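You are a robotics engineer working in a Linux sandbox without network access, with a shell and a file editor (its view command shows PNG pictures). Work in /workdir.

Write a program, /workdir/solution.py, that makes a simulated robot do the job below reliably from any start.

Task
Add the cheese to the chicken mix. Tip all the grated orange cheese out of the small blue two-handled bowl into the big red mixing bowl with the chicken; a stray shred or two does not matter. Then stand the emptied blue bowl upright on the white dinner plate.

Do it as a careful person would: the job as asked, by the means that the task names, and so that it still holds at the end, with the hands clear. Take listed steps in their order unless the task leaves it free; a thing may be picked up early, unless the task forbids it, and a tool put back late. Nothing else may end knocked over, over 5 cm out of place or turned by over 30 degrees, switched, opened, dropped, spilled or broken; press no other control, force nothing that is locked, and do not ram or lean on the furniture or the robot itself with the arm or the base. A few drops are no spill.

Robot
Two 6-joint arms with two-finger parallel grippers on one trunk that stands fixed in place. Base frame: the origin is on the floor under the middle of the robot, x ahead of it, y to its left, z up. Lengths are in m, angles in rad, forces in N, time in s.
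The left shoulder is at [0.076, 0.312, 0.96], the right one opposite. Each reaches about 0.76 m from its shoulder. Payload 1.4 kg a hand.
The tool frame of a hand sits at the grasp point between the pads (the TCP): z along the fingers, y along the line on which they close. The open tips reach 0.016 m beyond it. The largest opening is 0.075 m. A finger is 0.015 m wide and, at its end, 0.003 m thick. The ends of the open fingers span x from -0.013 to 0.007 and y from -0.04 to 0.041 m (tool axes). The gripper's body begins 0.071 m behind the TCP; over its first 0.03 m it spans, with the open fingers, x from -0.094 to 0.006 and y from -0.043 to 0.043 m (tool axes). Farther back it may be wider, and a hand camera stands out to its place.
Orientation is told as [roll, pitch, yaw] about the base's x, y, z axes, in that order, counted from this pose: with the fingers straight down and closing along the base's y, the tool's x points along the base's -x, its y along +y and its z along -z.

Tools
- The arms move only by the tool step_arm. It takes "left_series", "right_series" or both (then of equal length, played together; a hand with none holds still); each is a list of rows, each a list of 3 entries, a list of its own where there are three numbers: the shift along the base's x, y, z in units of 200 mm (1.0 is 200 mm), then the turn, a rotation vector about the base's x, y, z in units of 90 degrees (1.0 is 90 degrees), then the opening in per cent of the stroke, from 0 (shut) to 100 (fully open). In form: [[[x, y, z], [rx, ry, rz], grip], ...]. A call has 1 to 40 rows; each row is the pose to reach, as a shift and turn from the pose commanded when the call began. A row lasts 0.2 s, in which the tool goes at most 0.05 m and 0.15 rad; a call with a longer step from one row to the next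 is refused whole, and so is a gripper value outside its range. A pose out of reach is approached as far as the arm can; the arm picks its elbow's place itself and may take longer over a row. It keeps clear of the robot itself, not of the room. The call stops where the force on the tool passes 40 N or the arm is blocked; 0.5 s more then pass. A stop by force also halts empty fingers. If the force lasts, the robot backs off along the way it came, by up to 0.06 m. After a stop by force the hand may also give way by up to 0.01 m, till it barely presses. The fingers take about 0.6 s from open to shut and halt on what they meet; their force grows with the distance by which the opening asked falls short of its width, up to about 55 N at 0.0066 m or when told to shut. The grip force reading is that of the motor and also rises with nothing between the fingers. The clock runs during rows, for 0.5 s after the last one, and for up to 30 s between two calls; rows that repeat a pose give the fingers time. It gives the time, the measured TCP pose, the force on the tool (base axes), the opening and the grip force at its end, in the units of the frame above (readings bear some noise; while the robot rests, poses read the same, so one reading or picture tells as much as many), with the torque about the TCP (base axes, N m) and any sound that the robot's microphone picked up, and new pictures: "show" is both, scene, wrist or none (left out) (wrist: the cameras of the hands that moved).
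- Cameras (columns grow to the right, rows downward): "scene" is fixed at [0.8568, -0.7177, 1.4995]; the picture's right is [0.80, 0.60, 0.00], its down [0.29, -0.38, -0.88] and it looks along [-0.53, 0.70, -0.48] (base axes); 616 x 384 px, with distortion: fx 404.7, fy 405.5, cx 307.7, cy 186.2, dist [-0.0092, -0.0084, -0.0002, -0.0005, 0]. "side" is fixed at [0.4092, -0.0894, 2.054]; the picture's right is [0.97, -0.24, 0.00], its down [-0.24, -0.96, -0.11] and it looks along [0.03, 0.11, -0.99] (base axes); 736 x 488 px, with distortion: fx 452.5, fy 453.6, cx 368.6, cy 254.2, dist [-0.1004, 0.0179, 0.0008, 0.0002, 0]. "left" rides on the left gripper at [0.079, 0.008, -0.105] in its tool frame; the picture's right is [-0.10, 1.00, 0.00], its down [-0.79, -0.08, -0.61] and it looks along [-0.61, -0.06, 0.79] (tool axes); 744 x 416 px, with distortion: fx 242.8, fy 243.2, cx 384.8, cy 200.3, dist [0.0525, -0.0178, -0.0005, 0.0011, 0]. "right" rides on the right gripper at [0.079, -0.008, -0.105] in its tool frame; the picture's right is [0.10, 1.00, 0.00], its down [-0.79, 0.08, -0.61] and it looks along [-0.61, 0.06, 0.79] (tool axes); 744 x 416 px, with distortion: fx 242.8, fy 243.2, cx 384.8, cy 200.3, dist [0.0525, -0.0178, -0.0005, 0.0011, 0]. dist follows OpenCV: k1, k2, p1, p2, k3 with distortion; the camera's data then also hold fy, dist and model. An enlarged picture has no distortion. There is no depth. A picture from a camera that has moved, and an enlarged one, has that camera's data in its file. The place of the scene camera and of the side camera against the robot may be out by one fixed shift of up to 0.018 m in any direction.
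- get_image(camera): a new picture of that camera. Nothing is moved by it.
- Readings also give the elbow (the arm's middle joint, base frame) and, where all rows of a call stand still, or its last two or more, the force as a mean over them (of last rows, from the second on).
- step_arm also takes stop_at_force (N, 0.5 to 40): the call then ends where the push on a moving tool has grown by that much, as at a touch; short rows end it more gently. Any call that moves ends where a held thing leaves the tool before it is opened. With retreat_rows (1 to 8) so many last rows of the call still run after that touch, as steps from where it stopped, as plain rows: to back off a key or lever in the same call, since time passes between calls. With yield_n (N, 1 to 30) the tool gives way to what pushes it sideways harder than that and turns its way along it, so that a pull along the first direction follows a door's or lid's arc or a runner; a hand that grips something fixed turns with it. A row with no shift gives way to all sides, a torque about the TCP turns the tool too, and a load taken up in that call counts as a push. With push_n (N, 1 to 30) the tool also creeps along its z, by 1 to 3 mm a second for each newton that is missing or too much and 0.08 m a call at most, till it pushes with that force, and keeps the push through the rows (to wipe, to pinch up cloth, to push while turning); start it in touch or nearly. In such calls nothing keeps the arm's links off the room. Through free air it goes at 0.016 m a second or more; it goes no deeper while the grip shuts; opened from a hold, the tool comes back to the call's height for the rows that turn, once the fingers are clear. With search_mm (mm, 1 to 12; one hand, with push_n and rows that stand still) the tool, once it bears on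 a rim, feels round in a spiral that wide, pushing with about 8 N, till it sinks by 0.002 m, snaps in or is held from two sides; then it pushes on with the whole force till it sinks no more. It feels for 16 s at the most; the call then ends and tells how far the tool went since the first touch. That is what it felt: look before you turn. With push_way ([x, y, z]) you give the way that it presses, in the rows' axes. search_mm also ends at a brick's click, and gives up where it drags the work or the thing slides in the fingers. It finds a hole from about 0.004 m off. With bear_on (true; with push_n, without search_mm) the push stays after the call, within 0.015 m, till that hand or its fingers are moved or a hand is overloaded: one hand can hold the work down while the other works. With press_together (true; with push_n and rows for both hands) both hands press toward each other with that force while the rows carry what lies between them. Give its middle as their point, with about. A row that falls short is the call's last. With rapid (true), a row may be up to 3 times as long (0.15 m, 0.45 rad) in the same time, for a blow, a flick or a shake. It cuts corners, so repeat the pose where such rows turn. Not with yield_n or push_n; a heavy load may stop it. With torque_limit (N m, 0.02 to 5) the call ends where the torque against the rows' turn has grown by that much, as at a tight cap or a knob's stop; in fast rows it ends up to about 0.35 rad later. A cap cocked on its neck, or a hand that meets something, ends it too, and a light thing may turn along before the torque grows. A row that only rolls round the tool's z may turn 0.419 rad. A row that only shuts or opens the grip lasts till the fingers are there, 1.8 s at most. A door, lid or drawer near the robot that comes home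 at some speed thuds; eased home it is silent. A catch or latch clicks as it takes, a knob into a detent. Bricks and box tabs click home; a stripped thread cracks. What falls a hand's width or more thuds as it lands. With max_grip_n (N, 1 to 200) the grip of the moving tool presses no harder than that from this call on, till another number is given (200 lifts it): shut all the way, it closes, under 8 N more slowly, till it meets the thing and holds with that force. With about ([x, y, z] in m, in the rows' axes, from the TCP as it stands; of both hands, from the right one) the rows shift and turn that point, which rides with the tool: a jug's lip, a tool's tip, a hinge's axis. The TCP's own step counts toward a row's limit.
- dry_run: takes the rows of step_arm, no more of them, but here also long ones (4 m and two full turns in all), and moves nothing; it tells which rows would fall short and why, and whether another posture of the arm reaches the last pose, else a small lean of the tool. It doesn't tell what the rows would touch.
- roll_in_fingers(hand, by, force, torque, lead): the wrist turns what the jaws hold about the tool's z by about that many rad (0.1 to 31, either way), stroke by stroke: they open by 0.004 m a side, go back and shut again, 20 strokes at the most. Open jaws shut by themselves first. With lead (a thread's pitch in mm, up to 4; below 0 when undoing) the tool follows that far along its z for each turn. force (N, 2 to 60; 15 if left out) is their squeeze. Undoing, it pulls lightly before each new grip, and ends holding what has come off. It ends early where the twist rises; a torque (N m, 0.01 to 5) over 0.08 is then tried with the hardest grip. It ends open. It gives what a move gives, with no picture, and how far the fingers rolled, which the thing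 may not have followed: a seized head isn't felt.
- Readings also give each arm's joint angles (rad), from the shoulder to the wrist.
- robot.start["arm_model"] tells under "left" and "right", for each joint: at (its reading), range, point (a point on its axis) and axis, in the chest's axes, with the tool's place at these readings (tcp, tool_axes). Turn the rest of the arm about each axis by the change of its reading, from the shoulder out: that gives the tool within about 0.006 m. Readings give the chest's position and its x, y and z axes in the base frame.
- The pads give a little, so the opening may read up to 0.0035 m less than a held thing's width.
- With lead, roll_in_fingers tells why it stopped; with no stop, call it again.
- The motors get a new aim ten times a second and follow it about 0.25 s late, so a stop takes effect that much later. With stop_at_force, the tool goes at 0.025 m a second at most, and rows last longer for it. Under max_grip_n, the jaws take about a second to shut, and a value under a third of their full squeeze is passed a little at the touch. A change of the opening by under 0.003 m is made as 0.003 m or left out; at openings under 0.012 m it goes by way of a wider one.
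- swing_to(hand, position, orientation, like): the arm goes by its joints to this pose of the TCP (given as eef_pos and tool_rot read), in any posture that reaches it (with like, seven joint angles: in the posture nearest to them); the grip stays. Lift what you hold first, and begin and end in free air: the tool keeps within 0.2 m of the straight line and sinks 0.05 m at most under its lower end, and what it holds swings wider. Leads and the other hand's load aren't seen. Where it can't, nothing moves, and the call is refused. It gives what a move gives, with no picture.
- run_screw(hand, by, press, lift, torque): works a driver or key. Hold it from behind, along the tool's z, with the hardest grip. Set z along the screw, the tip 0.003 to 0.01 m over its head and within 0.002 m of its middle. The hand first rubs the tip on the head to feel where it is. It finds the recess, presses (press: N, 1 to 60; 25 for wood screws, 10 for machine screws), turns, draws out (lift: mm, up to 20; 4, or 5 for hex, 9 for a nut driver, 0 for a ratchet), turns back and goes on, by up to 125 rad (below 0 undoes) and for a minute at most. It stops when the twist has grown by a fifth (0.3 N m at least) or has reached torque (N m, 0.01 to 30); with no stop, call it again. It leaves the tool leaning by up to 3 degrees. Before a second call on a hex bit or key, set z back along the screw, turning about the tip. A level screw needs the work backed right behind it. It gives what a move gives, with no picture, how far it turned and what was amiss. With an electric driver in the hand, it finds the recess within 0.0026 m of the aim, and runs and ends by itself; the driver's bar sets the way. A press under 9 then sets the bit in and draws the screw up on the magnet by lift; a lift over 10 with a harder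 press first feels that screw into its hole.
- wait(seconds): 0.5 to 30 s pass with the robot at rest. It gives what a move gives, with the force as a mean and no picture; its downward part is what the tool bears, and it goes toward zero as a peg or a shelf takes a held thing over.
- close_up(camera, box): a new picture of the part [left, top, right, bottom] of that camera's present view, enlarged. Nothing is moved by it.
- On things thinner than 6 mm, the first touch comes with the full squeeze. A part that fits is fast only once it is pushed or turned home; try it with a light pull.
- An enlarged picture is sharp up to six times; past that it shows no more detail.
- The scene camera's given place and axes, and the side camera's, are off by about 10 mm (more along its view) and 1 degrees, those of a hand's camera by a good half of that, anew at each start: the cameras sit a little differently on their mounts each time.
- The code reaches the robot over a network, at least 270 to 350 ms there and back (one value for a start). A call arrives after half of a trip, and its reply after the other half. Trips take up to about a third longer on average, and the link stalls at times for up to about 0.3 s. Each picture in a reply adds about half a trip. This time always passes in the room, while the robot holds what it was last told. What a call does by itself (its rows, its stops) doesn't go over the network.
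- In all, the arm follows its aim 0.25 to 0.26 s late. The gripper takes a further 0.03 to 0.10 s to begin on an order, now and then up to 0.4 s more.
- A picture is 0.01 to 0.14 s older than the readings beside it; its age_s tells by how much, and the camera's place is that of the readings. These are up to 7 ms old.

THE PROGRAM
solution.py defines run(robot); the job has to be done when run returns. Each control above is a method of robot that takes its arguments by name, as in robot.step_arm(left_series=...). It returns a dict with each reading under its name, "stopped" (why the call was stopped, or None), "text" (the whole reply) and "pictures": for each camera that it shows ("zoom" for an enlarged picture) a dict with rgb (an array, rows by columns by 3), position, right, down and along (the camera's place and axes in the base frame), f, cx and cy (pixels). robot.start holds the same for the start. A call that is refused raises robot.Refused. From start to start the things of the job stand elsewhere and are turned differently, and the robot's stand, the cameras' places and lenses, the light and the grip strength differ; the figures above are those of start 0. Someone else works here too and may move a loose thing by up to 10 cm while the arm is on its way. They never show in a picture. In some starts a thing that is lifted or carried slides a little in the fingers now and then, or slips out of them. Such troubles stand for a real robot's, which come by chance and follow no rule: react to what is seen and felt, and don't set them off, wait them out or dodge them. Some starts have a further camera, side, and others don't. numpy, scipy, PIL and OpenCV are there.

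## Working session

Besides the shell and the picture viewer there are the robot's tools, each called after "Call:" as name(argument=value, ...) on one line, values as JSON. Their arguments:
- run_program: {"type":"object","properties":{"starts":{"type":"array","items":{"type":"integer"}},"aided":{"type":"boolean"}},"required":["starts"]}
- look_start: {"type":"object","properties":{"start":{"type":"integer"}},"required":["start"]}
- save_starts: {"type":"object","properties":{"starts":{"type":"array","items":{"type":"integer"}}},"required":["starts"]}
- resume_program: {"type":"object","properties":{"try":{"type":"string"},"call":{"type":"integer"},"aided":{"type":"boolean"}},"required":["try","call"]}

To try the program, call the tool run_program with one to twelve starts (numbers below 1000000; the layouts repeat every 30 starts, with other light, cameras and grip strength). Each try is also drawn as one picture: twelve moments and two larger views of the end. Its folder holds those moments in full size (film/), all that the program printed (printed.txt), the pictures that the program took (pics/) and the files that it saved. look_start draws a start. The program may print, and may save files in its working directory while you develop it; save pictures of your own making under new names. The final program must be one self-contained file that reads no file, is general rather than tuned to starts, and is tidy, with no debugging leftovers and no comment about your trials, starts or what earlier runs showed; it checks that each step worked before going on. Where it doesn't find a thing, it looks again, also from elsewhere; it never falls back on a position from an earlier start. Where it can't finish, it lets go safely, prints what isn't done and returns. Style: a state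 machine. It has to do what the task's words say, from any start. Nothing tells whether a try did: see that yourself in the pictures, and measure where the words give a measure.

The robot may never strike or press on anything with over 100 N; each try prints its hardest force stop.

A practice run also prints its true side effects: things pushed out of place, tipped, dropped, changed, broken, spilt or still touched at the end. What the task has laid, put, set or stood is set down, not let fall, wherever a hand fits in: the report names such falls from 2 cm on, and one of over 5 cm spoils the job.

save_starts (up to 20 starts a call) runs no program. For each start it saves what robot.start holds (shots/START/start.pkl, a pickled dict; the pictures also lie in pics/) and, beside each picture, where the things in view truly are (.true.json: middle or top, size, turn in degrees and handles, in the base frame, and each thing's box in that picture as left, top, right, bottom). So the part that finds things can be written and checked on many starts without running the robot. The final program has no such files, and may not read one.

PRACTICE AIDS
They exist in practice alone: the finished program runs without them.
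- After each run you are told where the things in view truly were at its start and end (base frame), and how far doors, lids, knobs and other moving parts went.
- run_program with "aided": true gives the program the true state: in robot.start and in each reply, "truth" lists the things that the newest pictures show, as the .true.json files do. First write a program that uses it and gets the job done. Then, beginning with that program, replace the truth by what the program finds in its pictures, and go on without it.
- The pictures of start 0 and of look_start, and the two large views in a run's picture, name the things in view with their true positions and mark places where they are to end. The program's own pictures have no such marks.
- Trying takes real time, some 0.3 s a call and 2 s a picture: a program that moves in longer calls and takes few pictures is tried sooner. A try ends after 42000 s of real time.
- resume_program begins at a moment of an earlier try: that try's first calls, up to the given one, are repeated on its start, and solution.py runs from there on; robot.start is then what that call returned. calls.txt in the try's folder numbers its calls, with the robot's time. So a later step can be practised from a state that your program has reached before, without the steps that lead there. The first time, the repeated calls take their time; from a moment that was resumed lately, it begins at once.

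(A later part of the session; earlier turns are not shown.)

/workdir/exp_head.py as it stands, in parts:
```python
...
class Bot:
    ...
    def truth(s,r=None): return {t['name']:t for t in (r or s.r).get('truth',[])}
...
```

```bash
cd /workdir; mkdir -p dev; cat > dev/core.py <<'EOF'
import cv2
import numpy as np
from scipy.optimize import least_squares
from scipy.spatial.transform import Rotation

rad = np.radians
UP = np.array([0.0, 0.0, 1.0])

# ---------------------------------------------------------------- geometry

FINGERS_DOWN = np.diag([-1.0, 1.0, -1.0])


def rot(vector):
    return cv2.Rodrigues(np.asarray(vector, float))[0]


def rotvec(matrix):
    return Rotation.from_matrix(matrix).as_rotvec()


def level(azimuth):
    return np.array([np.cos(azimuth), np.sin(azimuth), 0.0])


def unit(vector):
    return vector / np.linalg.norm(vector)


def wrap(angle, period=2 * np.pi):
    return (angle + period / 2) % period - period / 2


def tool_axes(heading, lean):
    """Fingers pointing down, then leant forward toward the heading."""
    return rot(UP * heading) @ rot([0, -lean, 0]) @ FINGERS_DOWN


# ---------------------------------------------------------------- arms

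UPPER_ARM, FOREARM, WRIST_LINK, ELBOW_BEND = 0.264, 0.2523, 0.074, 0.24
SHOULDER_OFFSET = 0.02
TCP_FROM_WRIST = np.array([0.0441, 0.0, 0.1662])
JOINT_LOW = np.array([-2.55, -1.51, 0.36, -1.51, 0.06, -2.03])
JOINT_HIGH = np.array([2.99, 2.03, 3.02, 1.52, 3.08, 2.03])
STIFFNESS = np.array([80.0, 80.0, 80.0, 10.0, 10.0, 10.0])


class Arm:
    """One arm. `goal` is the posture it should have; `aim` is the pose last
    commanded, which leads the goal by as much as the soft joints sag."""

    def __init__(self, robot, side):
        self.robot, self.side = robot, side
        self.sign = 1 if side == "right" else -1
        self.base = np.array([0.06, -0.3 * self.sign, 0.96])
        self.reply = robot.start
        self.aim = self.pose
        self.goal = self.joints
        self.trim = np.zeros(6)
        self.grip = 100
        self.load, self.load_at = 0.0, np.zeros(3)

    @property
    def pose(self):
        turn = Rotation.from_euler("xyz", self.reply[self.side + "_tool_rot"])
        return np.array(self.reply[self.side + "_eef_pos"]), turn.as_matrix() @ FINGERS_DOWN

    @property
    def joints(self):
        return self.solve(*self.pose)

    @property
    def opening(self):
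        return self.reply[self.side + "_opening"]

    def chain(self, q):
        """TCP, tool axes, and a point on and the direction of each joint's axis."""
        s = self.sign
        plane = rot(UP * s * q[0])
        pitches = q[1], q[1] + q[2] - ELBOW_BEND, q[1] + q[2] + q[3]
        points = [self.base, self.base + plane[:, 0] * SHOULDER_OFFSET]
        for length, pitch in zip((UPPER_ARM, FOREARM, WRIST_LINK), pitches):
            points.append(points[-1] + length * (plane[:, 0] * np.sin(pitch) + UP * np.cos(pitch)))
        wrist = plane @ rot([0, pitches[2], 0])
        axes = wrist @ rot([s * (q[4] - np.pi / 2), 0, 0]) @ rot(UP * s * q[5])
        turns = [s * UP, plane[:, 1], plane[:, 1], plane[:, 1], s * wrist[:, 0], s * axes[:, 2]]
        return points[-1] + axes @ TCP_FROM_WRIST, axes, np.array(points + points[-1:]), np.array(turns)

    def place(self, q):
        return self.chain(q)[:2]

    def solve(self, position, axes):
        """Joint angles for a pose; for one too far away, those of the stretched arm."""
        s = self.sign
        wrist = position - axes @ TCP_FROM_WRIST - self.base
        azimuth = np.arctan2(wrist[1], wrist[0])
        local = rot(-UP * azimuth) @ axes
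        z = local[:, 2]
        pitch = (np.arctan2(z[0], z[2]) + 1.5) % (2 * np.pi) - 1.5
        out = np.hypot(wrist[0], wrist[1]) - SHOULDER_OFFSET - WRIST_LINK * np.sin(pitch)
        up = wrist[2] - WRIST_LINK * np.cos(pitch)
        bend = np.arccos(np.clip((out**2 + up**2 - UPPER_ARM**2 - FOREARM**2) / (2 * UPPER_ARM * FOREARM), -1, 1))
        shoulder = np.arctan2(out, up) - np.arctan2(FOREARM * np.sin(bend), UPPER_ARM + FOREARM * np.cos(bend))
        elbow = bend + ELBOW_BEND
        x = np.array([np.cos(pitch), 0, -np.sin(pitch)])
        roll = np.arctan2(local[:, 0] @ np.cross(z, x), local[:, 0] @ x)
        return np.array([s * azimuth, shoulder, elbow, pitch - shoulder - elbow,
                         np.pi / 2 - s * np.arcsin(z[1]), s * roll])

    def sag(self, q):
        """How far each joint gives per newton of load."""
        position, axes, points, turns = self.chain(q)
        levers = np.cross(position + axes @ self.load_at - points, -UP)
        return np.sum(levers * turns, axis=1) / STIFFNESS

    def slack(self, q):
        """Room to the nearest joint limit, for the posture and for its command."""
        both = np.array([q, q - self.load * self.sag(q)])
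        return min((both - JOINT_LOW).min(), (JOINT_HIGH - both).min())

    def felt_load(self):
        q = self.joints
        sag, weight = self.sag(q), np.array([0, 1, 1, 0.5, 0.5, 0.5])
        return float((weight * sag) @ (q - self.solve(*self.aim)) / ((weight * sag) @ sag))

    def follow(self, path, load=None, keep_trim=False, **options):
        """Pass through the postures, one a row. Tells whether the arm got to the end."""
        load = self.load if load is None else load
        aims, last = [], self.solve(*self.aim)
        for i, q in enumerate(path):
            share = min(1.0, (i + 1) / min(len(path), 8))
            lead = self.trim * (1 if keep_trim else 1 - share)
            lead = lead - (self.load + share * (load - self.load)) * self.sag(q)
            command = np.clip(q + lead, JOINT_LOW, JOINT_HIGH)
            (a, a_axes), (b, b_axes) = self.place(last), self.place(command)
            rows = 1 + int(max(np.linalg.norm(b - a) / 0.04, np.linalg.norm(rotvec(b_axes @ a_axes.T)) / 0.12))
            aims += [self.place(last + (command - last) * (k + 1) / rows) for k in range(rows)]
            last = command
        self.load = load
        while aims:
            batch, aims = aims[:40], aims[40:]
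            rows = [[list((p - self.aim[0]) / 0.2), list(rotvec(axes @ self.aim[1].T) / (np.pi / 2)), self.grip]
                    for p, axes in batch]
            self.reply = self.robot.step_arm(**{self.side + "_series": rows}, **options)
            if self.reply["stopped"] or any("out of reach" in key for key in self.reply):
                self.aim, self.goal = self.pose, self.joints
                self.trim = load * self.sag(self.goal)
                return False
            self.aim = batch[-1]
        self.goal = path[-1]
        self.trim = self.trim * keep_trim
        return True

    def line(self, *poses, step=0.03, turn=0.08):
        """Postures along straight lines from the goal through the poses."""
        path, (a, a_axes) = [], self.place(self.goal)
        for b, b_axes in poses:
            b, swing = np.asarray(b, float), rotvec(b_axes @ a_axes.T)
            rows = 1 + int(max(np.linalg.norm(b - a) / step, np.linalg.norm(swing) / turn))
            path += [self.solve(a + (b - a) * k / rows, rot(swing * k / rows) @ a_axes) for k in range(1, rows + 1)]
            a, a_axes = b, b_axes
        return path

    def sweep(self, *postures, rate=0.05):
        """Postures along straight lines in joint space from the goal through the given ones."""
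        path, a = [], self.goal
        for b in postures:
            rows = 1 + int(np.abs(b - a).max() / rate)
            path += [a + (b - a) * k / rows for k in range(1, rows + 1)]
            a = b
        return path

    def move(self, *poses, step=0.03, turn=0.08, **options):
        path = self.line(*poses, step=step, turn=turn)
        return self.follow(path + path[-1:], **options)

    def set_grip(self, grip, rows=4, **options):
        self.grip = grip
        return self.follow([self.goal] * rows, keep_trim=True, **options)

    def settle(self, within=0.002):
        """Take up what friction leaves between the arm and its goal."""
        for _ in range(3):
            if np.linalg.norm(self.pose[0] - self.place(self.goal)[0]) < within:
                return
            self.trim = self.trim + np.clip(0.8 * (self.goal - self.joints), -0.04, 0.04)
            self.follow([self.goal] * 2, keep_trim=True)
EOF
cat > dev/harness.py <<'EOF'

import pickle
np.set_printoptions(precision=4,suppress=True,linewidth=170)
class Spy:
    def __init__(s,robot):
        s.r=robot; s.start=robot.start; s.Refused=robot.Refused; s.log=[('start',None,robot.start)]; s.last=robot.start; s.truth={}; s.upd(robot.start); s.n=0
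    def upd(s,r):
        for t in r.get('truth') or []: s.truth[t['name']]=t
    def __getattr__(s,name):
        def f(**kw):
            r=getattr(s.r,name)(**kw); s.n+=1; s.log.append((name,kw,r)); s.upd(r)
            if 'time_s' in r: s.last=r
            far=[v for k,v in r.items() if 'reach' in k or 'sound' in k or 'hear' in k]
            if r.get('stopped') or far: print('   !!',s.n,name,r.get('stopped'),far)
            return r
        return f
    def save(s): pickle.dump(s.log,open('log.pkl','wb'))
def report(S,a,tag,cam=None):
    if cam: S.get_image(camera=cam)
    p,R=a.pose; g,G=a.place(a.goal); t=S.truth.get('cheese bowl')
    print(S.n,tag,a.side[0],'t',a.reply['time_s'],'p',p,'e',np.round((p-g)*1000),np.round(np.degrees(rotvec(R@G.T)),1),'q',np.round(a.joints,2),'o',a.opening,'W %.1f/%.1f'%(a.felt_load() if a.load else 0,a.load),
          *(['bowl',t['centre'],t['tilt'],'in tool',np.round(1000*R.T@(np.array(t['centre'])-p))] if cam else []))
EOF
cat > dev/e1.py <<'EOF'

def run(robot):
    S=Spy(robot)
    try: go(S)
    finally: S.save()
def go(S):
    A=Arm(S,'right'); L=Arm(S,'left')
    for a in (A,L):
        p,R=a.pose; s=-a.sign
        a.move(([0.24,p[1],max(p[2],1.0)-0.01],tool_axes(0,rad(10))),([0.26,0.33*s,1.06],tool_axes(0,rad(38))),([0.30,0.33*s,1.17],tool_axes(0,rad(38))),show='wrist'); report(S,a,'survey')
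    phi=rad(42)
    def plan():
        t=S.truth['cheese bowl']; c=np.array(t['centre']); c[2]=0.982
        mid=wrap(rad(t['yaw'])+np.pi/2,np.pi); hd=mid-np.clip(mid,-rad(40),rad(40))
        return c+0.057*level(hd-np.pi/2)+0.004*level(hd),hd
    G,hd=plan(); RG=tool_axes(hd,phi)
    A.move((G+[0,0,0.10]-0.08*level(hd),RG),show='wrist'); G,hd=plan(); RG=tool_axes(hd,phi)
    A.grip=50; A.move((G+[0,0,0.04]-0.01*level(hd),RG)); A.settle(); report(S,A,'pre','right'); G,hd=plan(); RG=tool_axes(hd,phi)
    A.move((G+[0,0,0.003],RG),step=0.01,keep_trim=True); A.settle(); report(S,A,'in','right')
    A.set_grip(20)
    A.move((G-[0,0,0.018],RG),step=0.005,keep_trim=True); report(S,A,'deep')
    A.set_grip(0,5); report(S,A,'shut','right')
    A.load_at=RG.T@(0.057*level(hd+np.pi/2)-0.004*level(hd)-0.022*UP)
    A.move((G+[0,0,0.02],RG),step=0.005,load=5.5); report(S,A,'lift','right')
    A.move((G+[0,0,0.12],RG),step=0.015); report(S,A,'lift')
    A.load=A.felt_load()-0.8
    red=np.array(S.truth['mixing bowl']['centre']); az=np.arctan2(red[1]+0.3,red[0]-0.06); dist=np.hypot(red[1]+0.3,red[0]-0.06)
    TH=[0,35,50,65,80,100,120,140]
    def pourq(th):
        lam=rad(np.interp(th,TH,[45,45,45,45,35,20,5,-5])); psi=rad(np.interp(th,TH,[-30,-20,-10,0,15,35,50,60]))
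        zl=np.interp(th,TH,[1.14,1.125,1.11,1.095,1.08,1.075,1.08,1.10])
        u=level(np.pi/2+lam); M=rot(UP*(az+psi))@rot(np.cross([0,0,1],u)*rad(th))
        d=dist
        while True:
            p=np.array([0.06,-0.3,zl])+d*level(az)+M@(np.array([0.004,-0.0565,-0.018])-0.057*u); R=M@tool_axes(0,phi)
            q=A.solve(p,R)
            if q[2]>0.6 or d<0.3: return q
            d-=0.005
    A.follow(A.sweep(pourq(10),rate=0.04)); report(S,A,'over','right')
    for a,b in [(10,45),(45,60),(60,75),(75,90),(90,105),(105,120),(120,130)]:
        qs=[pourq(t) for t in np.arange(a+5,b+1,5)]
        A.follow(A.sweep(*qs,rate=0.05)); report(S,A,f'pour{b}','left'); print('     slack',A.slack(qs[-1]))
    S.get_image(camera='right')
    A.load=A.felt_load()
    A.follow(A.sweep(*[pourq(t) for t in np.arange(120,9,-10)],rate=0.07)); report(S,A,'back','right')
    h=rad(5); C=np.array([0.44,0,1.16])
    A.move((C+0.057*level(h-np.pi/2)+0.004*level(h)-0.018*UP,tool_axes(h,phi)),step=0.02,turn=0.05); A.settle(0.003); report(S,A,'offer','left')
    t=S.truth['cheese bowl']; c=np.array(t['centre'])+0.036*UP; RG=tool_axes(-h,phi)
    G=c+0.057*level(-h+np.pi/2)+0.004*level(-h)
    L.move((G+[-0.06,0.04,0.08],RG)); report(S,L,'look','left')
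    L.grip=50; L.move((G+[-0.01,0,0.04],RG),step=0.015); L.settle(); report(S,L,'pre','left')
    L.move((G+[0,0,0.003],RG),step=0.01,keep_trim=True); L.settle(); report(S,L,'in','left')
    L.set_grip(20)
    L.move((G-[0,0,0.018],RG),step=0.005,keep_trim=True); report(S,L,'deep')
    L.set_grip(0,5); report(S,L,'shut','left'); S.get_image(camera='scene'); S.get_image(camera='side')
    L.load_at=RG.T@(0.057*level(-h-np.pi/2)-0.004*level(-h)-0.022*UP)
    W=A.load
    for k in (0.5,1):
        L.follow([L.goal]*3,load=k*W,keep_trim=True); A.follow([A.goal]*3,load=(1-k)*W,keep_trim=True); report(S,L,'share'); report(S,A,'share')
    A.set_grip(45); p,R=A.pose
    A.move((p+[-0.01,0,0.06],R),step=0.01); report(S,A,'off'); L.set_grip(0,1); report(S,L,'has','left')
    A.move(([0.30,-0.33,1.17],tool_axes(0,rad(38))))
    P=np.array(S.truth['dinner plate']['centre']); hd=np.arctan2(P[1]-0.3,P[0]-0.06); RG=tool_axes(hd,phi)
    G=np.array([P[0],P[1],0.919+0.072-0.018])+0.057*level(hd+np.pi/2)+0.004*level(hd)
    L.move((G+[0,0,0.15],RG),step=0.02,turn=0.05); report(S,L,'over plate','left')
    L.move((G+[0,0,0.03],RG),step=0.015); L.settle(0.003); report(S,L,'above','left')
    for k in range(6):
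        L.move((G+[0,0,0.02-0.01*k],RG),step=0.005,keep_trim=True); report(S,L,'down','left' if k in(2,4) else None)
    L.goal=L.joints; L.trim=L.solve(*L.aim)-L.goal+L.load*L.sag(L.goal)
    L.follow([L.goal]*4,load=0); report(S,L,'rest','left')
    L.set_grip(45); p,R=L.pose
    L.move((p+[-0.01,0,0.07],R),step=0.01); report(S,L,'off','left')
    L.move(([0.30,0.33,1.17],tool_axes(0,rad(38))),show='both')
EOF
cat dev/core.py dev/harness.py dev/e1.py > solution.py
python - <<'EOF'
exec(open('/workdir/dev/core.py').read())
import pickle
for i in range(40):
    class R: start=pickle.load(open(f'/workdir/shots/{i}/start.pkl','rb'))
    e=[]
    for s in ('left','right'):
        a=Arm(R,s); q=np.delete(np.array(R.start[s+'_joint angles']),2)
        e+=[np.abs(a.joints-q).max(), np.abs(a.place(a.joints)[0]-a.pose[0]).max()]
    if i%8==0 or max(e)>0.01: print(i,np.round(e,4),R.start.get('chest position'))
EOF
```

```text
0 [0.0007 0.     0.001  0.    ] [-0.0, -0.0, 0.96]
8 [0.0019 0.     0.0011 0.    ] [-0.0001, -0.0001, 0.9601]
16 [0.0017 0.     0.0014 0.    ] [-0.0002, 0.0002, 0.9601]
24 [0.0013 0.     0.0015 0.    ] [-0.0, -0.0002, 0.9599]
32 [0.0013 0.     0.0025 0.    ] [-0.0001, -0.0001, 0.9601]
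```

Call:
run_program(starts=[0], aided=true)

```text
start 0: the program ran to its end; ended at 128 s after 78 calls; force stops 0; side effects: cheese bowl was dropped, not set down; picture: runs/012_start0/film.png
truly, at the start (base frame, m): cheese bowl middle [0.476, -0.298, 0.946], turned -141.0 degrees; mixing bowl middle [0.57, 0.02, 0.966], turned -90.0 degrees; dinner plate middle [0.52, 0.32, 0.922], turned -90.0 degrees; spoon rest middle [0.687, -0.285, 0.917], turned -89.0 degrees; wooden spoon middle [0.687, -0.295, 0.922], turned -89.0 degrees; right pan cupboard door middle [0.409, -0.453, 0.511], turned to 0.0 degrees (shut 0.0, open 108.0)
truly, at the end (base frame, m): cheese bowl middle [0.377, -0.115, 0.036], turned 18.0 degrees; mixing bowl middle [0.569, 0.018, 0.966], turned -107.0 degrees; dinner plate middle [0.52, 0.32, 0.922], turned -90.0 degrees
truly, parts that move: right pan cupboard door turns from 0 (shut) to 108 (open) degrees: 0 at the start, 0 to 0 on the way, 0 at the end; top worktop unit drawer slides from 0 (shut) to 475 (open) mm: 0 at the start, 0 to 0 on the way, 0 at the end; second worktop unit drawer slides from 0 (shut) to 475 (open) mm: 0 at the start, 0 to 0 on the way, 0 at the end
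m and 0.017 rad)']
   !! 53 step_arm None ['row 1 (row 1: the arm would meet the other arm; short by 0.003 m and 0.017 rad)']
53 share l t 88.8 p [0.4625 0.0531 1.1468] e [ 0. -0.  0.] [-0. -0.  0.] q [0.64 0.48 0.66 1.26 1.92 0.44] o 0.0 W 0.0/4.3
53 share r t 89.8 p [ 0.4446 -0.0661  1.1346] e [-0.  0.  0.] [-0.  0. -0.] q [0.64 0.56 0.51 1.47 1.93 0.44] o 0.0036 W 0.0/0.0
   !! 54 step_arm None ['thud']
   !! 55 step_arm None ['row 1 (row 1: the arm would meet the other arm; short by 0.021 m and 0.017 rad)']
55 off r t 92.6 p [ 0.4494 -0.0618  1.1412] e [0. 0. 0.] [ 0. -0.  0.] q [0.64 0.56 0.51 1.43 1.94 0.44] o 0.0336 W 0.0/0.0
57 has l t 93.6 p [0.4644 0.0531 1.1489] e [ 2. -0.  2.] [-0.3 -0.5  0.2] q [0.63 0.49 0.66 1.25 1.93 0.44] o 0.0 W -0.3/4.3 bowl [0.377, -0.115, 0.036] 0 in tool [ 862. -113.  721.]
60 over plate l t 101.7 p [0.5277 0.3727 1.1322] e [ 6. -4.  9.] [ 1.  -3.2  0.2] q [-0.17  0.37  0.91  1.07  1.49 -0.1 ] o 0.0 W 1.4/4.3 bowl [0.377, -0.115, 0.036] 0 in tool [ 895. -496.  644.]
64 above l t 107.4 p [0.5228 0.3767 1.0011] e [ 1. -0. -2.] [ 0.1  0.1 -0.1] q [-0.19  0.27  1.56  0.59  1.47 -0.11] o 0.0 W 2.5/4.3 bowl [0.377, -0.115, 0.036] 0 in tool [ 767. -487.  607.]
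65 down l t 109.3 p [0.5195 0.3764 0.9901] e [-2. -1. -3.] [-0.   0.8 -0.1] q [-0.19  0.27  1.6   0.56  1.47 -0.11] o 0.0 W 3.0/4.3
66 down l t 110.9 p [0.5189 0.3766 0.9818] e [-3. -1. -1.] [-0.   0.8 -0.1] q [-0.19  0.27  1.63  0.53  1.47 -0.11] o 0.0 W 3.1/4.3
68 down l t 112.5 p [0.5198 0.3769 0.9739] e [-2. -0.  1.] [ 0.1  0.4 -0.1] q [-0.19  0.27  1.67  0.49  1.47 -0.11] o 0.0 W 2.8/4.3 bowl [0.377, -0.115, 0.036] 0 in tool [ 744. -487.  593.]
69 down l t 114.6 p [0.5201 0.3767 0.9668] e [-1. -0.  4.] [ 0.1  0.  -0.1] q [-0.19  0.27  1.7   0.45  1.47 -0.11] o 0.0 W 2.4/4.3
71 down l t 116.0 p [0.5207 0.3773 0.9601] e [-1.  0.  7.] [ 0.1 -0.4 -0.2] q [-0.19  0.27  1.73  0.41  1.47 -0.11] o 0.0 W 2.1/4.3 bowl [0.377, -0.115, 0.036] 0 in tool [ 743. -488.  572.]
72 down l t 118.0 p [0.5213 0.3778 0.9497] e [-0.  1.  7.] [ 0.1 -0.3 -0.2] q [-0.19  0.28  1.75  0.37  1.47 -0.11] o 0.0 W 2.3/4.3
74 rest l t 119.6 p [0.5194 0.3786 0.9374] e [ -2.   1. -12.] [1.2 1.8 0.3] q [-0.18  0.31  1.76  0.37  1.5  -0.12] o 0.0 W 0.0/0.0 bowl [0.377, -0.115, 0.036] 0 in tool [ 703. -509.  569.]
77 off l t 124.1 p [0.5072 0.378  0.9838] e [ -2.  -1. -23.] [0.8 3.  0. ] q [-0.18  0.27  1.59  0.63  1.52 -0.13] o 0.034 W 0.0/0.0 bowl [0.377, -0.115, 0.036] 0 in tool [ 683. -525.  645.]
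```

```bash
cd /workdir; head -48 runs/012_start0/printed.txt | cut -c1-260; ls runs/012_start0/pics | grep png | tr '\n' ' '
```

```text
1 survey r t 4.1 p [ 0.2999 -0.3298  1.1696] e [-0.  0. -0.] [0.1 0.  0.1] q [-0.17 -0.28  1.34  1.43  1.46 -0.14] o 0.0752 W 0.0/0.0
2 survey l t 8.1 p [0.3001 0.3326 1.1672] e [ 0.  3. -3.] [-0.1 -0.2 -0.2] q [-0.19 -0.29  1.36  1.42  1.45 -0.15] o 0.0752 W 0.0/0.0
6 pre r t 13.5 p [ 0.4596 -0.3528  1.0232] e [0. 0. 1.] [ 0.  -0.3 -0.3] q [-0.12  0.01  1.78  0.62  1.62  0.06] o 0.038 W 0.0/0.0 bowl [0.476, -0.298, 0.946] 0 in tool [48. 57. 61.]
8 in r t 15.9 p [ 0.4698 -0.3552  0.9867] e [ 1. -0.  2.] [ 0.  -0.4 -0.3] q [-0.12  0.05  1.88  0.47  1.62  0.06] o 0.038 W 0.0/0.0 bowl [0.476, -0.298, 0.946] 0 in tool [31. 57. 27.]
10 deep r t 20.1 p [ 0.4704 -0.3554  0.9658] e [ 1. -1.  2.] [ 0.1 -0.1  0.1] q [-0.12  0.07  1.94  0.4   1.62  0.05] o 0.0152 W 0.0/0.0
12 shut r t 22.1 p [ 0.4714 -0.3521  0.9663] e [2. 3. 2.] [ 1.1 -0.5  0.4] q [-0.12  0.07  1.94  0.39  1.6   0.06] o 0.0068 W 0.0/0.0 bowl [0.479, -0.297, 0.946] 0 in tool [16. 55. 14.]
14 lift r t 25.2 p [ 0.4672 -0.3554  0.9933] e [-2. -1. -9.] [ 0.3  1.4 -0.2] q [-0.12  0.06  1.82  0.55  1.62  0.06] o 0.0064 W 6.5/5.5 bowl [0.474, -0.303, 0.968] 4 in tool [19. 53. 17.]
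15 lift r t 28.1 p [ 0.4664 -0.3549  1.1022] e [-3. -0.  0.] [ 0.1 -0.  -0.1] q [-0.12  0.1   1.36  0.95  1.62  0.05] o 0.0064 W 5.4/5.5
17 over r t 32.9 p [ 0.533  -0.13    1.1243] e [ -6.  -3. -11.] [-1.3  2.8  0.4] q [0.45 0.58 0.63 1.18 1.92 0.15] o 0.0036 W 6.9/4.6 bowl [0.536, -0.079, 1.086] 17 in tool [17. 55. 27.]
19 pour45 r t 37.9 p [ 0.631  -0.0543  1.147 ] e [  3.  -4. -26.] [-1.9  3.7 -0.5] q [ 0.56  0.68  0.8   0.39  2.09 -0.42] o 0.0036 W 7.1/4.6 bowl [0.643, -0.015, 1.096] 51 in tool [18. 57. 26.]
     slack 0.4052375227665871
21 pour60 r t 41.8 p [ 0.628  -0.0341  1.147 ] e [  6.  -0. -30.] [-2.   4.1 -0.7] q [ 0.58  0.52  1.28 -0.19  1.95 -0.66] o 0.0036 W 7.0/4.6 bowl [0.644, 0.003, 1.097] 64 in tool [17. 57. 25.]
     slack 0.8944315485390405
23 pour75 r t 45.0 p [ 0.615  -0.0172  1.1521] e [  7.   2. -29.] [-1.8  4.  -0.6] q [ 0.58  0.47  1.53 -0.57  1.75 -0.91] o 0.0036 W 6.7/4.6 bowl [0.635, 0.018, 1.102] 78 in tool [15. 58. 25.]
     slack 0.7709200551577451
25 pour90 r t 47.5 p [ 0.5947 -0.0019  1.1584] e [  9.   2. -28.] [-1.6  4.2 -0.5] q [ 0.58  0.45  1.68 -0.8   1.58 -1.19] o 0.0036 W 6.6/4.6 bowl [0.622, 0.025, 1.109] 92 in tool [14. 56. 25.]
     slack 0.5364230903486361
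27 pour105 r t 50.2 p [0.5672 0.0104 1.1676] e [  9.   2. -22.] [-1.4  3.6 -0.2] q [ 0.59  0.44  1.8  -0.99  1.47 -1.48] o 0.0036 W 6.3/4.6 bowl [0.604, 0.03, 1.123] 106 in tool [12. 55. 25.]
     slack 0.35276425400221645
29 pour120 r t 53.2 p [0.5305 0.0188 1.1904] e [ 2. -2.  3.] [ 0.4  0.  -0.2] q [ 0.63  0.44  1.88 -1.19  1.45 -1.82] o 0.0036 W 4.7/4.6 bowl [0.58, 0.028, 1.161] 123 in tool [13. 51. 25.]
     slack 0.17284934268623675
31 pour130 r t 55.3 p [0.5116 0.0218 1.1992] e [ 0. -5. 11.] [ 1.4 -0.5  0. ] q [ 0.65  0.47  1.91 -1.33  1.43 -1.99] o 0.0036 W 4.3/4.6 bowl [0.565, 0.026, 1.18] 133 in tool [14. 49. 25.]
     slack -0.009511203488580477
35 back r t 67.0 p [ 0.5418 -0.124   1.1302] e [ 3.  3. -5.] [-0.2  0.2  0.3] q [0.45 0.58 0.63 1.13 1.92 0.16] o 0.0036 W 4.3/4.3 bowl [0.545, -0.07, 1.091] 18 in tool [19. 58. 27.]
37 offer r t 69.7 p [ 0.4492 -0.0564  1.1414] e [ 0.  0. -1.] [0.2 0.1 0.3] q [0.65 0.55 0.53 1.41 1.93 0.43] o 0.0036 W 4.1/4.3 bowl [0.448, 0.001, 1.108] 8 in tool [19. 57. 28.]
39 look l t 73.4 p [0.4234 0.0785 1.2038] e [ 36. -26.   2.] [-4.2 -5.4 -0.5] q [0.64 0.49 0.35 1.52 1.92 0.43] o 0.0752 W 0.0/0.0 bowl [0.448, 0.001, 1.108] 8 in tool [ 53. -68.  91.]
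   !! 40 step_arm None ['row 5 (row 5: the arm would meet the other arm; short by 0.004 m and 0.0 rad)']
41 pre l t 75.6 p [0.4433 0.0626 1.1618] e [ 0. -0.  0.] [0. 0. 0.] q [0.65 0.58 0.37 1.5  1.93 0.43] o 0.038 W 0.0/0.0 bowl [0.448, 0.0, 1.108] 8 in tool [ 30. -61.  47.]
   !! 42 step_arm None ['row 1 (row 1: the arm would meet the other arm; short by 0.024 m and 0.052 rad)']
43 in l t 77.1 p [0.4433 0.0626 1.1617] e [-0.  0.  0.] [0. 0. 0.] q [0.65 0.6  0.33 1.53 1.93 0.43] o 0.038 W 0.0/0.0 bowl [0.448, 0.0, 1.108] 8 in tool [ 30. -61.  47.]
   !! 44 step_arm None ['row 1 (row 1: the arm would meet the other arm; short by 0.008 m and 0.017 rad)']
45 deep l t 81.7 p [0.4623 0.0516 1.1469] e [ 5. -6. 21.] [-3.6 -3.6 -0.1] q [0.64 0.48 0.68 1.25 1.92 0.43] o 0.0152 W 0.0/0.0
47 shut l t 83.7 p [0.4615 0.05   1.1469] e [ 5. -7. 21.] [-3.6 -3.5 -0.9] q [0.64 0.48 0.68 1.25 1.91 0.42] o 0.0 W 0.0/0.0 bowl [0.444, -0.012, 1.098] 8 in tool [ 45. -61.  29.]
   !! 51 step_arm None ['row 3 (row 3: the arm would meet the other arm; short by 0.006 m and 0.017 rad)']
51 share l t 86.4 p [0.4625 0.053  1.1467] e [ 6. -4. 21.] [-3.2 -3.5  0.4] q [0.64 0.48 0.66 1.26 1.92 0.44] o 0.0 W -0.6/2.2
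51 share r t 87.8 p [ 0.4445 -0.0661  1.1346] e [-0. -0.  0.] [-0.  0. -0.] q [0.64 0.56 0.51 1.47 1.93 0.44] o 0.0036 W 0.0/2.2
   !! 52 step_arm None ['row 1 (row 1: the arm would meet the other arm; short by 0.004 m and 0.017 rad)']
   !! 53 step_arm None ['row 1 (row 1: the arm would meet the other arm; short by 0.003 m and 0.017 rad)']
53 share l t 88.8 p [0.4625 0.0531 1.1468] e [ 0. -0.  0.] [-0. -0.  0.] q [0.64 0.48 0.66 1.26 1.92 0.44] o 0.0 W 0.0/4.3
53 share r t 89.8 p [ 0.4446 -0.0661  1.1346] e [-0.  0.  0.] [-0.  0. -0.] q [0.64 0.56 0.51 1.47 1.93 0.44] o 0.0036 W 0.0/0.0
   !! 54 step_arm None ['thud']
   !! 55 step_arm None ['row 1 (row 1: the arm would meet the other arm; short by 0.021 m and 0.017 rad)']
55 off r t 92.6 p [ 0.4494 -0.0618  1.1412] e [0. 0. 0.] [ 0. -0.  0.] q [0.64 0.56 0.51 1.43 1.94 0.44] o 0.0336 W 0.0/0.0
57 has l t 93.6 p [0.4644 0.0531 1.1489] e [ 2. -0.  2.] [-0.3 -0.5  0.2] q [0.63 0.49 0.66 1.25 1.93 0.44] o 0.0 W -0.3/4.3 bowl [0.377, -0.115, 0.036] 0 in tool [ 862. -113.  721.]
60 over plate l t 101.7 p [0.5277 0.3727 1.1322] e [ 6. -4.  9.] [ 1.  -3.2  0.2] q [-0.17  0.37  0.91  1.07  1.49 -0.1 ] o 0.0 W 1.4/4.3 bowl [0.377, -0.115, 0.036] 0 in tool [ 895. -496.  644.]
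64 above l t 107.4 p [0.5228 0.3767 1.0011] e [ 1. -0. -2.] [ 0.1  0.1 -0.1] q [-0.19  0.27  1.56  0.59  1.47 -0.11] o 0.0 W 2.5/4.3 bowl [0.377, -0.115, 0.036] 0 in tool [ 767. -487.  607.]
65 down l t 109.3 p [0.5195 0.3764 0.9901] e [-2. -1. -3.] [-0.   0.8 -0.1] q [-0.19  0.27  1.6   0.56  1.47 -0.11] o 0.0 W 3.0/4.3
66 down l t 110.9 p [0.5189 0.3766 0.9818] e [-3. -1. -1.] [-0.   0.8 -0.1] q [-0.19  0.27  1.63  0.53  1.47 -0.11] o 0.0 W 3.1/4.3
000_left.png 000_right.png 000_scene.png 000_side.png 001_right.png 002_left.png 004_right.png 008_right.png 010_right.png 015_right.png 018_right.png 022_right.png 025_left.png 027_left.png 030_left.png 032_left.png 035_left.png 037_left.png 040_left.png 041_right.png 045_right.png 047_left.png 050_left.png 052_left.png 054_left.png 059_left.png 060_scene.png 061_side.png 070_left.png 074_left.png 079_left.png 084_left.png 087_left.png 091_left.png 094_left.png 096_left.png 096_scene.png 
```

View /workdir/runs/012_start0/film.png

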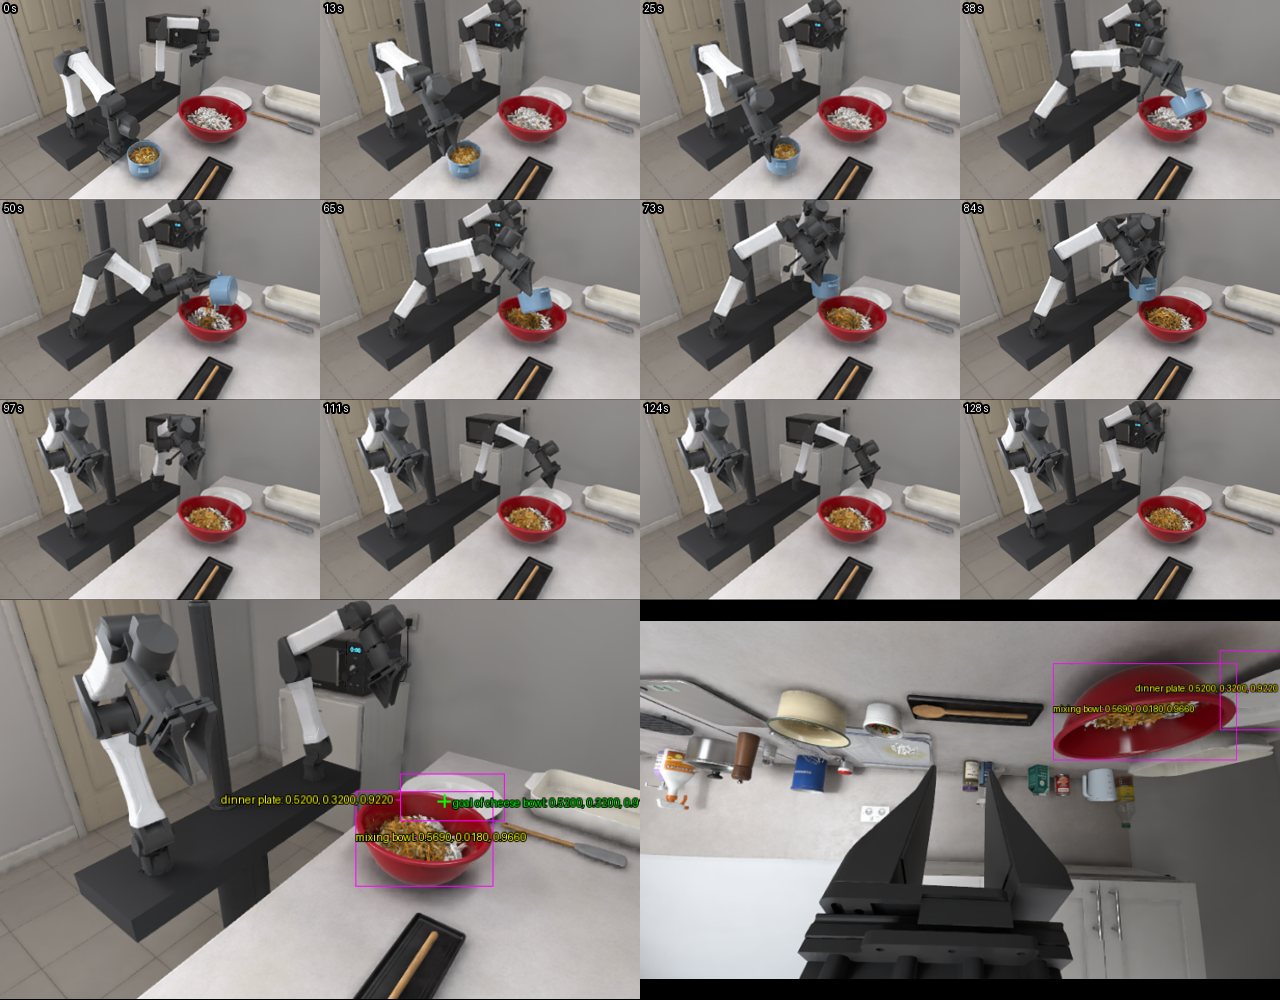

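```bash
cd /workdir; cat > dev/e2.py <<'EOF'

def run(S):
    A=Arm(S,'right'); L=Arm(S,'left')
    for a in (A,L):
        p,R=a.pose; s=-a.sign
        a.move(([0.24,p[1],max(p[2],1.0)-0.01],tool_axes(0,rad(10))),([0.26,0.33*s,1.06],tool_axes(0,rad(38))),([0.30,0.33*s,1.17],tool_axes(0,rad(38))))
    L.set_grip(40)
    first=True
    for name,C,hr,tilt,cfg in [('mirror',[0.40,0,1.12],15,20,1),('point',[0.30,0,1.05],80,0,-1)]:
        C=np.array(C); M=rot([0,-rad(tilt),0]); hr=rad(hr)
        A.grip=5
        A.move((C+M@(0.057*level(hr-np.pi/2)-0.018*UP),M@tool_axes(hr,rad(42)))); A.settle()
        print(name,'right q',A.joints,A.reply['stopped'])
        for sep in [120,135,150,165,180,195,210]:
            for lean in [35,45,55,65]:
                azl=hr-np.pi/2+rad(sep); hl=azl-cfg*np.pi/2
                G=C+M@(0.057*level(azl)-0.018*UP); R=M@tool_axes(hl,rad(lean)); q=L.solve(G,R)
                out=unit(G-A.pose[0]); 
                ds=[0.10,0.06,0.05,0.04,0.03,0.02,0.01,0,-0.01,-0.02]
                rows=[[list((G+out*d-L.aim[0])/0.2),list(rotvec(R@L.aim[1].T)/(np.pi/2)),40] for d in ds]
                r=S.dry_run(left_series=rows)
                if first: print(r); first=False
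                print(name,sep,lean,'slack %.2f'%L.slack(q),r['text'][:330].replace('\n',' '))
EOF
cat dev/core.py dev/harness.py dev/e2.py > solution.py
```

```text
(no output)
```

Call:
run_program(starts=[8], aided=true)

```text
start 8: the program ran to its end; ended at 39 s after 63 calls; force stops 0; side effects: none; picture: runs/013_start8/film.png
truly, at the start (base frame, m): cheese bowl middle [0.609, -0.36, 0.946], turned -71.0 degrees; mixing bowl middle [0.72, -0.03, 0.966], turned -90.0 degrees; dinner plate middle [0.67, 0.27, 0.922], turned -90.0 degrees; top worktop unit drawer middle [0.758, 0.37, 0.78], slid to 0.0 (shut 0.0, open 0.475); second worktop unit drawer middle [0.758, 0.37, 0.636], slid to 0.0 (shut 0.0, open 0.475); right pan cupboard door middle [0.559, -0.503, 0.511], turned to 0.0 degrees (shut 0.0, open 108.0)
truly, at the end (base frame, m): cheese bowl middle [0.609, -0.36, 0.946], turned -71.0 degrees; mixing bowl middle [0.72, -0.03, 0.966], turned -90.0 degrees; dinner plate middle [0.67, 0.27, 0.922], turned -90.0 degrees
truly, parts that move: top worktop unit drawer slides from 0 (shut) to 475 (open) mm: 0 at the start, 0 to 0 on the way, 0 at the end; second worktop unit drawer slides from 0 (shut) to 475 (open) mm: 0 at the start, 0 to 0 on the way, 0 at the end; right pan cupboard door turns from 0 (shut) to 108 (open) degrees: 0 at the start, 0 to 0 on the way, 0 at the end
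4 at its end (1 is at the shoulder); short by 0.118 m and 1.047 rad; no clear posture reaches the last pose from here; it does with the tool turned by [-0.017, -0.244, 0.105] rad about the base axes)
point 135 45 slack -0.31 left hand would fall short: row 1, 2, 3, 4, 5, 6, 7, 8, 9, 10 (row 1: joint 4 at its end (1 is at the shoulder); short by 0.153 m and 1.344 rad; no clear posture reaches the last pose from here; it does with the tool turned by [0.0, -0.227, 0.122] rad about the base axes)
point 135 55 slack -0.44 left hand would fall short: row 1, 2, 3, 4, 5, 6, 7, 8, 9, 10 (row 1: joint 4 at its end (1 is at the shoulder); short by 0.176 m and 1.553 rad; no clear posture reaches the last pose from here; it does with the tool turned by [0.035, -0.419, 0.297] rad about the base axes)
point 135 65 slack -0.61 left hand would fall short: row 1, 2, 3, 4, 5, 6, 7, 8, 9, 10 (row 1: joint 4 at its end (1 is at the shoulder); short by 0.188 m and 1.658 rad; no clear posture reaches the last pose from here; it does with the tool turned by [0.087, -0.401, 0.332] rad about the base axes)
point 150 35 slack 0.03 every row is in reach
point 150 45 slack 0.01 every row is in reach
point 150 55 slack -0.05 left hand would fall short: row 8, 9, 10 (row 8: joint 4 at its end (1 is at the shoulder); short by 0.011 m and 0.0 rad; no clear posture reaches the last pose from here; it does with the tool turned by [0.192, -0.175, 0.0] rad about the base axes)
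point 150 65 slack -0.17 left hand would fall short: row 1, 2, 3, 4, 5, 6, 7, 8, 9, 10 (row 1: joint 4 at its end (1 is at the shoulder); short by 0.01 m and 0.105 rad; no clear posture reaches the last pose from here; it does with the tool turned by [0.087, -0.175, 0.175] rad about the base axes)
point 165 35 slack 0.27 every row is in reach
point 165 45 slack 0.35 every row is in reach
point 165 55 slack 0.43 every row is in reach
point 165 65 slack 0.39 every row is in reach
point 180 35 slack 0.47 every row is in reach
point 180 45 slack 0.63 every row is in reach
point 180 55 slack 0.74 every row is in reach
point 180 65 slack 0.58 every row is in reach
point 195 35 slack 0.60 every row is in reach
point 195 45 slack 0.82 every row is in reach
point 195 55 slack 0.94 every row is in reach
point 195 65 slack 0.75 every row is in reach
point 210 35 slack 0.67 every row is in reach
point 210 45 slack 0.91 every row is in reach
point 210 55 slack 0.91 every row is in reach
point 210 65 slack 0.71 every row is in reach
```

```bash
cd /workdir; head -34 runs/013_start8/printed.txt | sed 's/left hand would fall short: //; s/; no clear.*//' | cut -c1-260
```

```text
mirror right q [ 0.76   -0.0167  1.6643  0.4937  2.0569  0.1866] None
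{'stopped': None, 'text': 'every row is in reach', 'every row is in reach': '', 'truth': [{'name': 'cheese bowl', 'centre': [0.609, -0.36, 0.946], 'size': [0.118, 0.154, 0.072], 'yaw': -71.0, 'tilt': 0, 'foot_top_z': [0.91, 0.982]}, {'name': 'mixing bowl', 'ce
mirror 120 35 slack 0.75 every row is in reach
mirror 120 45 slack 1.05 every row is in reach
mirror 120 55 slack 1.20 every row is in reach
mirror 120 65 slack 0.99 every row is in reach
mirror 135 35 slack 0.81 every row is in reach
mirror 135 45 slack 1.12 every row is in reach
mirror 135 55 slack 1.09 every row is in reach
mirror 135 65 slack 0.89 every row is in reach
mirror 150 35 slack 0.80 every row is in reach
mirror 150 45 slack 1.01 every row is in reach
mirror 150 55 slack 0.96 every row is in reach
mirror 150 65 slack 0.85 every row is in reach
mirror 165 35 slack 0.72 row 8, 9, 10 (row 8: the arm would meet the other arm; short by 0.004 m and 0.0 rad
mirror 165 45 slack 0.76 row 10 (row 10: the arm would meet the other arm; short by 0.009 m and 0.0 rad
mirror 165 55 slack 0.66 every row is in reach
mirror 165 65 slack 0.59 every row is in reach
mirror 180 35 slack 0.52 row 7, 8, 9, 10 (row 7: the arm would meet the other arm; short by 0.009 m and 0.0 rad
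mirror 180 45 slack 0.56 row 8, 9, 10 (row 8: the arm would meet the other arm; short by 0.01 m and 0.0 rad
mirror 180 55 slack 0.40 row 9, 10 (row 9: the arm would meet the other arm; short by 0.007 m and 0.0 rad
mirror 180 65 slack 0.27 every row is in reach
mirror 195 35 slack 0.22 row 5, 6, 7, 8, 9, 10 (row 5: the arm would meet the other arm; short by 0.004 m and 0.0 rad
mirror 195 45 slack 0.29 row 5, 6, 7, 8, 9, 10 (row 5: the arm would meet the other arm; short by 0.009 m and 0.0 rad
mirror 195 55 slack 0.25 row 5, 6, 7, 8, 9, 10 (row 5: the arm would meet the other arm; short by 0.004 m and 0.0 rad
mirror 195 65 slack 0.07 row 6, 7, 8, 9, 10 (row 6: the arm would meet the other arm; short by 0.008 m and 0.0 rad
mirror 210 35 slack -0.14 row 3, 4, 5, 6, 7, 8, 9, 10 (row 3: the arm would meet the other arm; short by 0.004 m and 0.0 rad
mirror 210 45 slack -0.28 row 2, 3, 4, 5, 6, 7, 8, 9, 10 (row 2: joint 4 at its end (1 is at the shoulder); short by 0.041 m and 0.0 rad
mirror 210 55 slack -0.54 row 1, 2, 3, 4, 5, 6, 7, 8, 9, 10 (row 1: joint 4 at its end (1 is at the shoulder); short by 0.022 m and 0.105 rad
mirror 210 65 slack -0.98 row 1, 2, 3, 4, 5, 6, 7, 8, 9, 10 (row 1: joint 4 at its end (1 is at the shoulder); short by 0.038 m and 0.192 rad
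point right q [ 0.6458  0.1508  1.5553  0.8485  1.0995 -0.6022] None
point 120 35 slack -0.42 row 1, 2, 3, 4, 5, 6, 7, 8, 9, 10 (row 1: joint 4 at its end (1 is at the shoulder); short by 0.169 m and 1.78 rad
point 120 45 slack -0.58 row 1, 2, 3, 4, 5, 6, 7, 8, 9, 10 (row 1: joint 4 at its end (1 is at the shoulder); short by 0.183 m and 1.92 rad
point 120 55 slack -0.75 row 1, 2, 3, 4, 5, 6, 7, 8, 9, 10 (row 1: joint 4 at its end (1 is at the shoulder); short by 0.193 m and 2.025 rad
```

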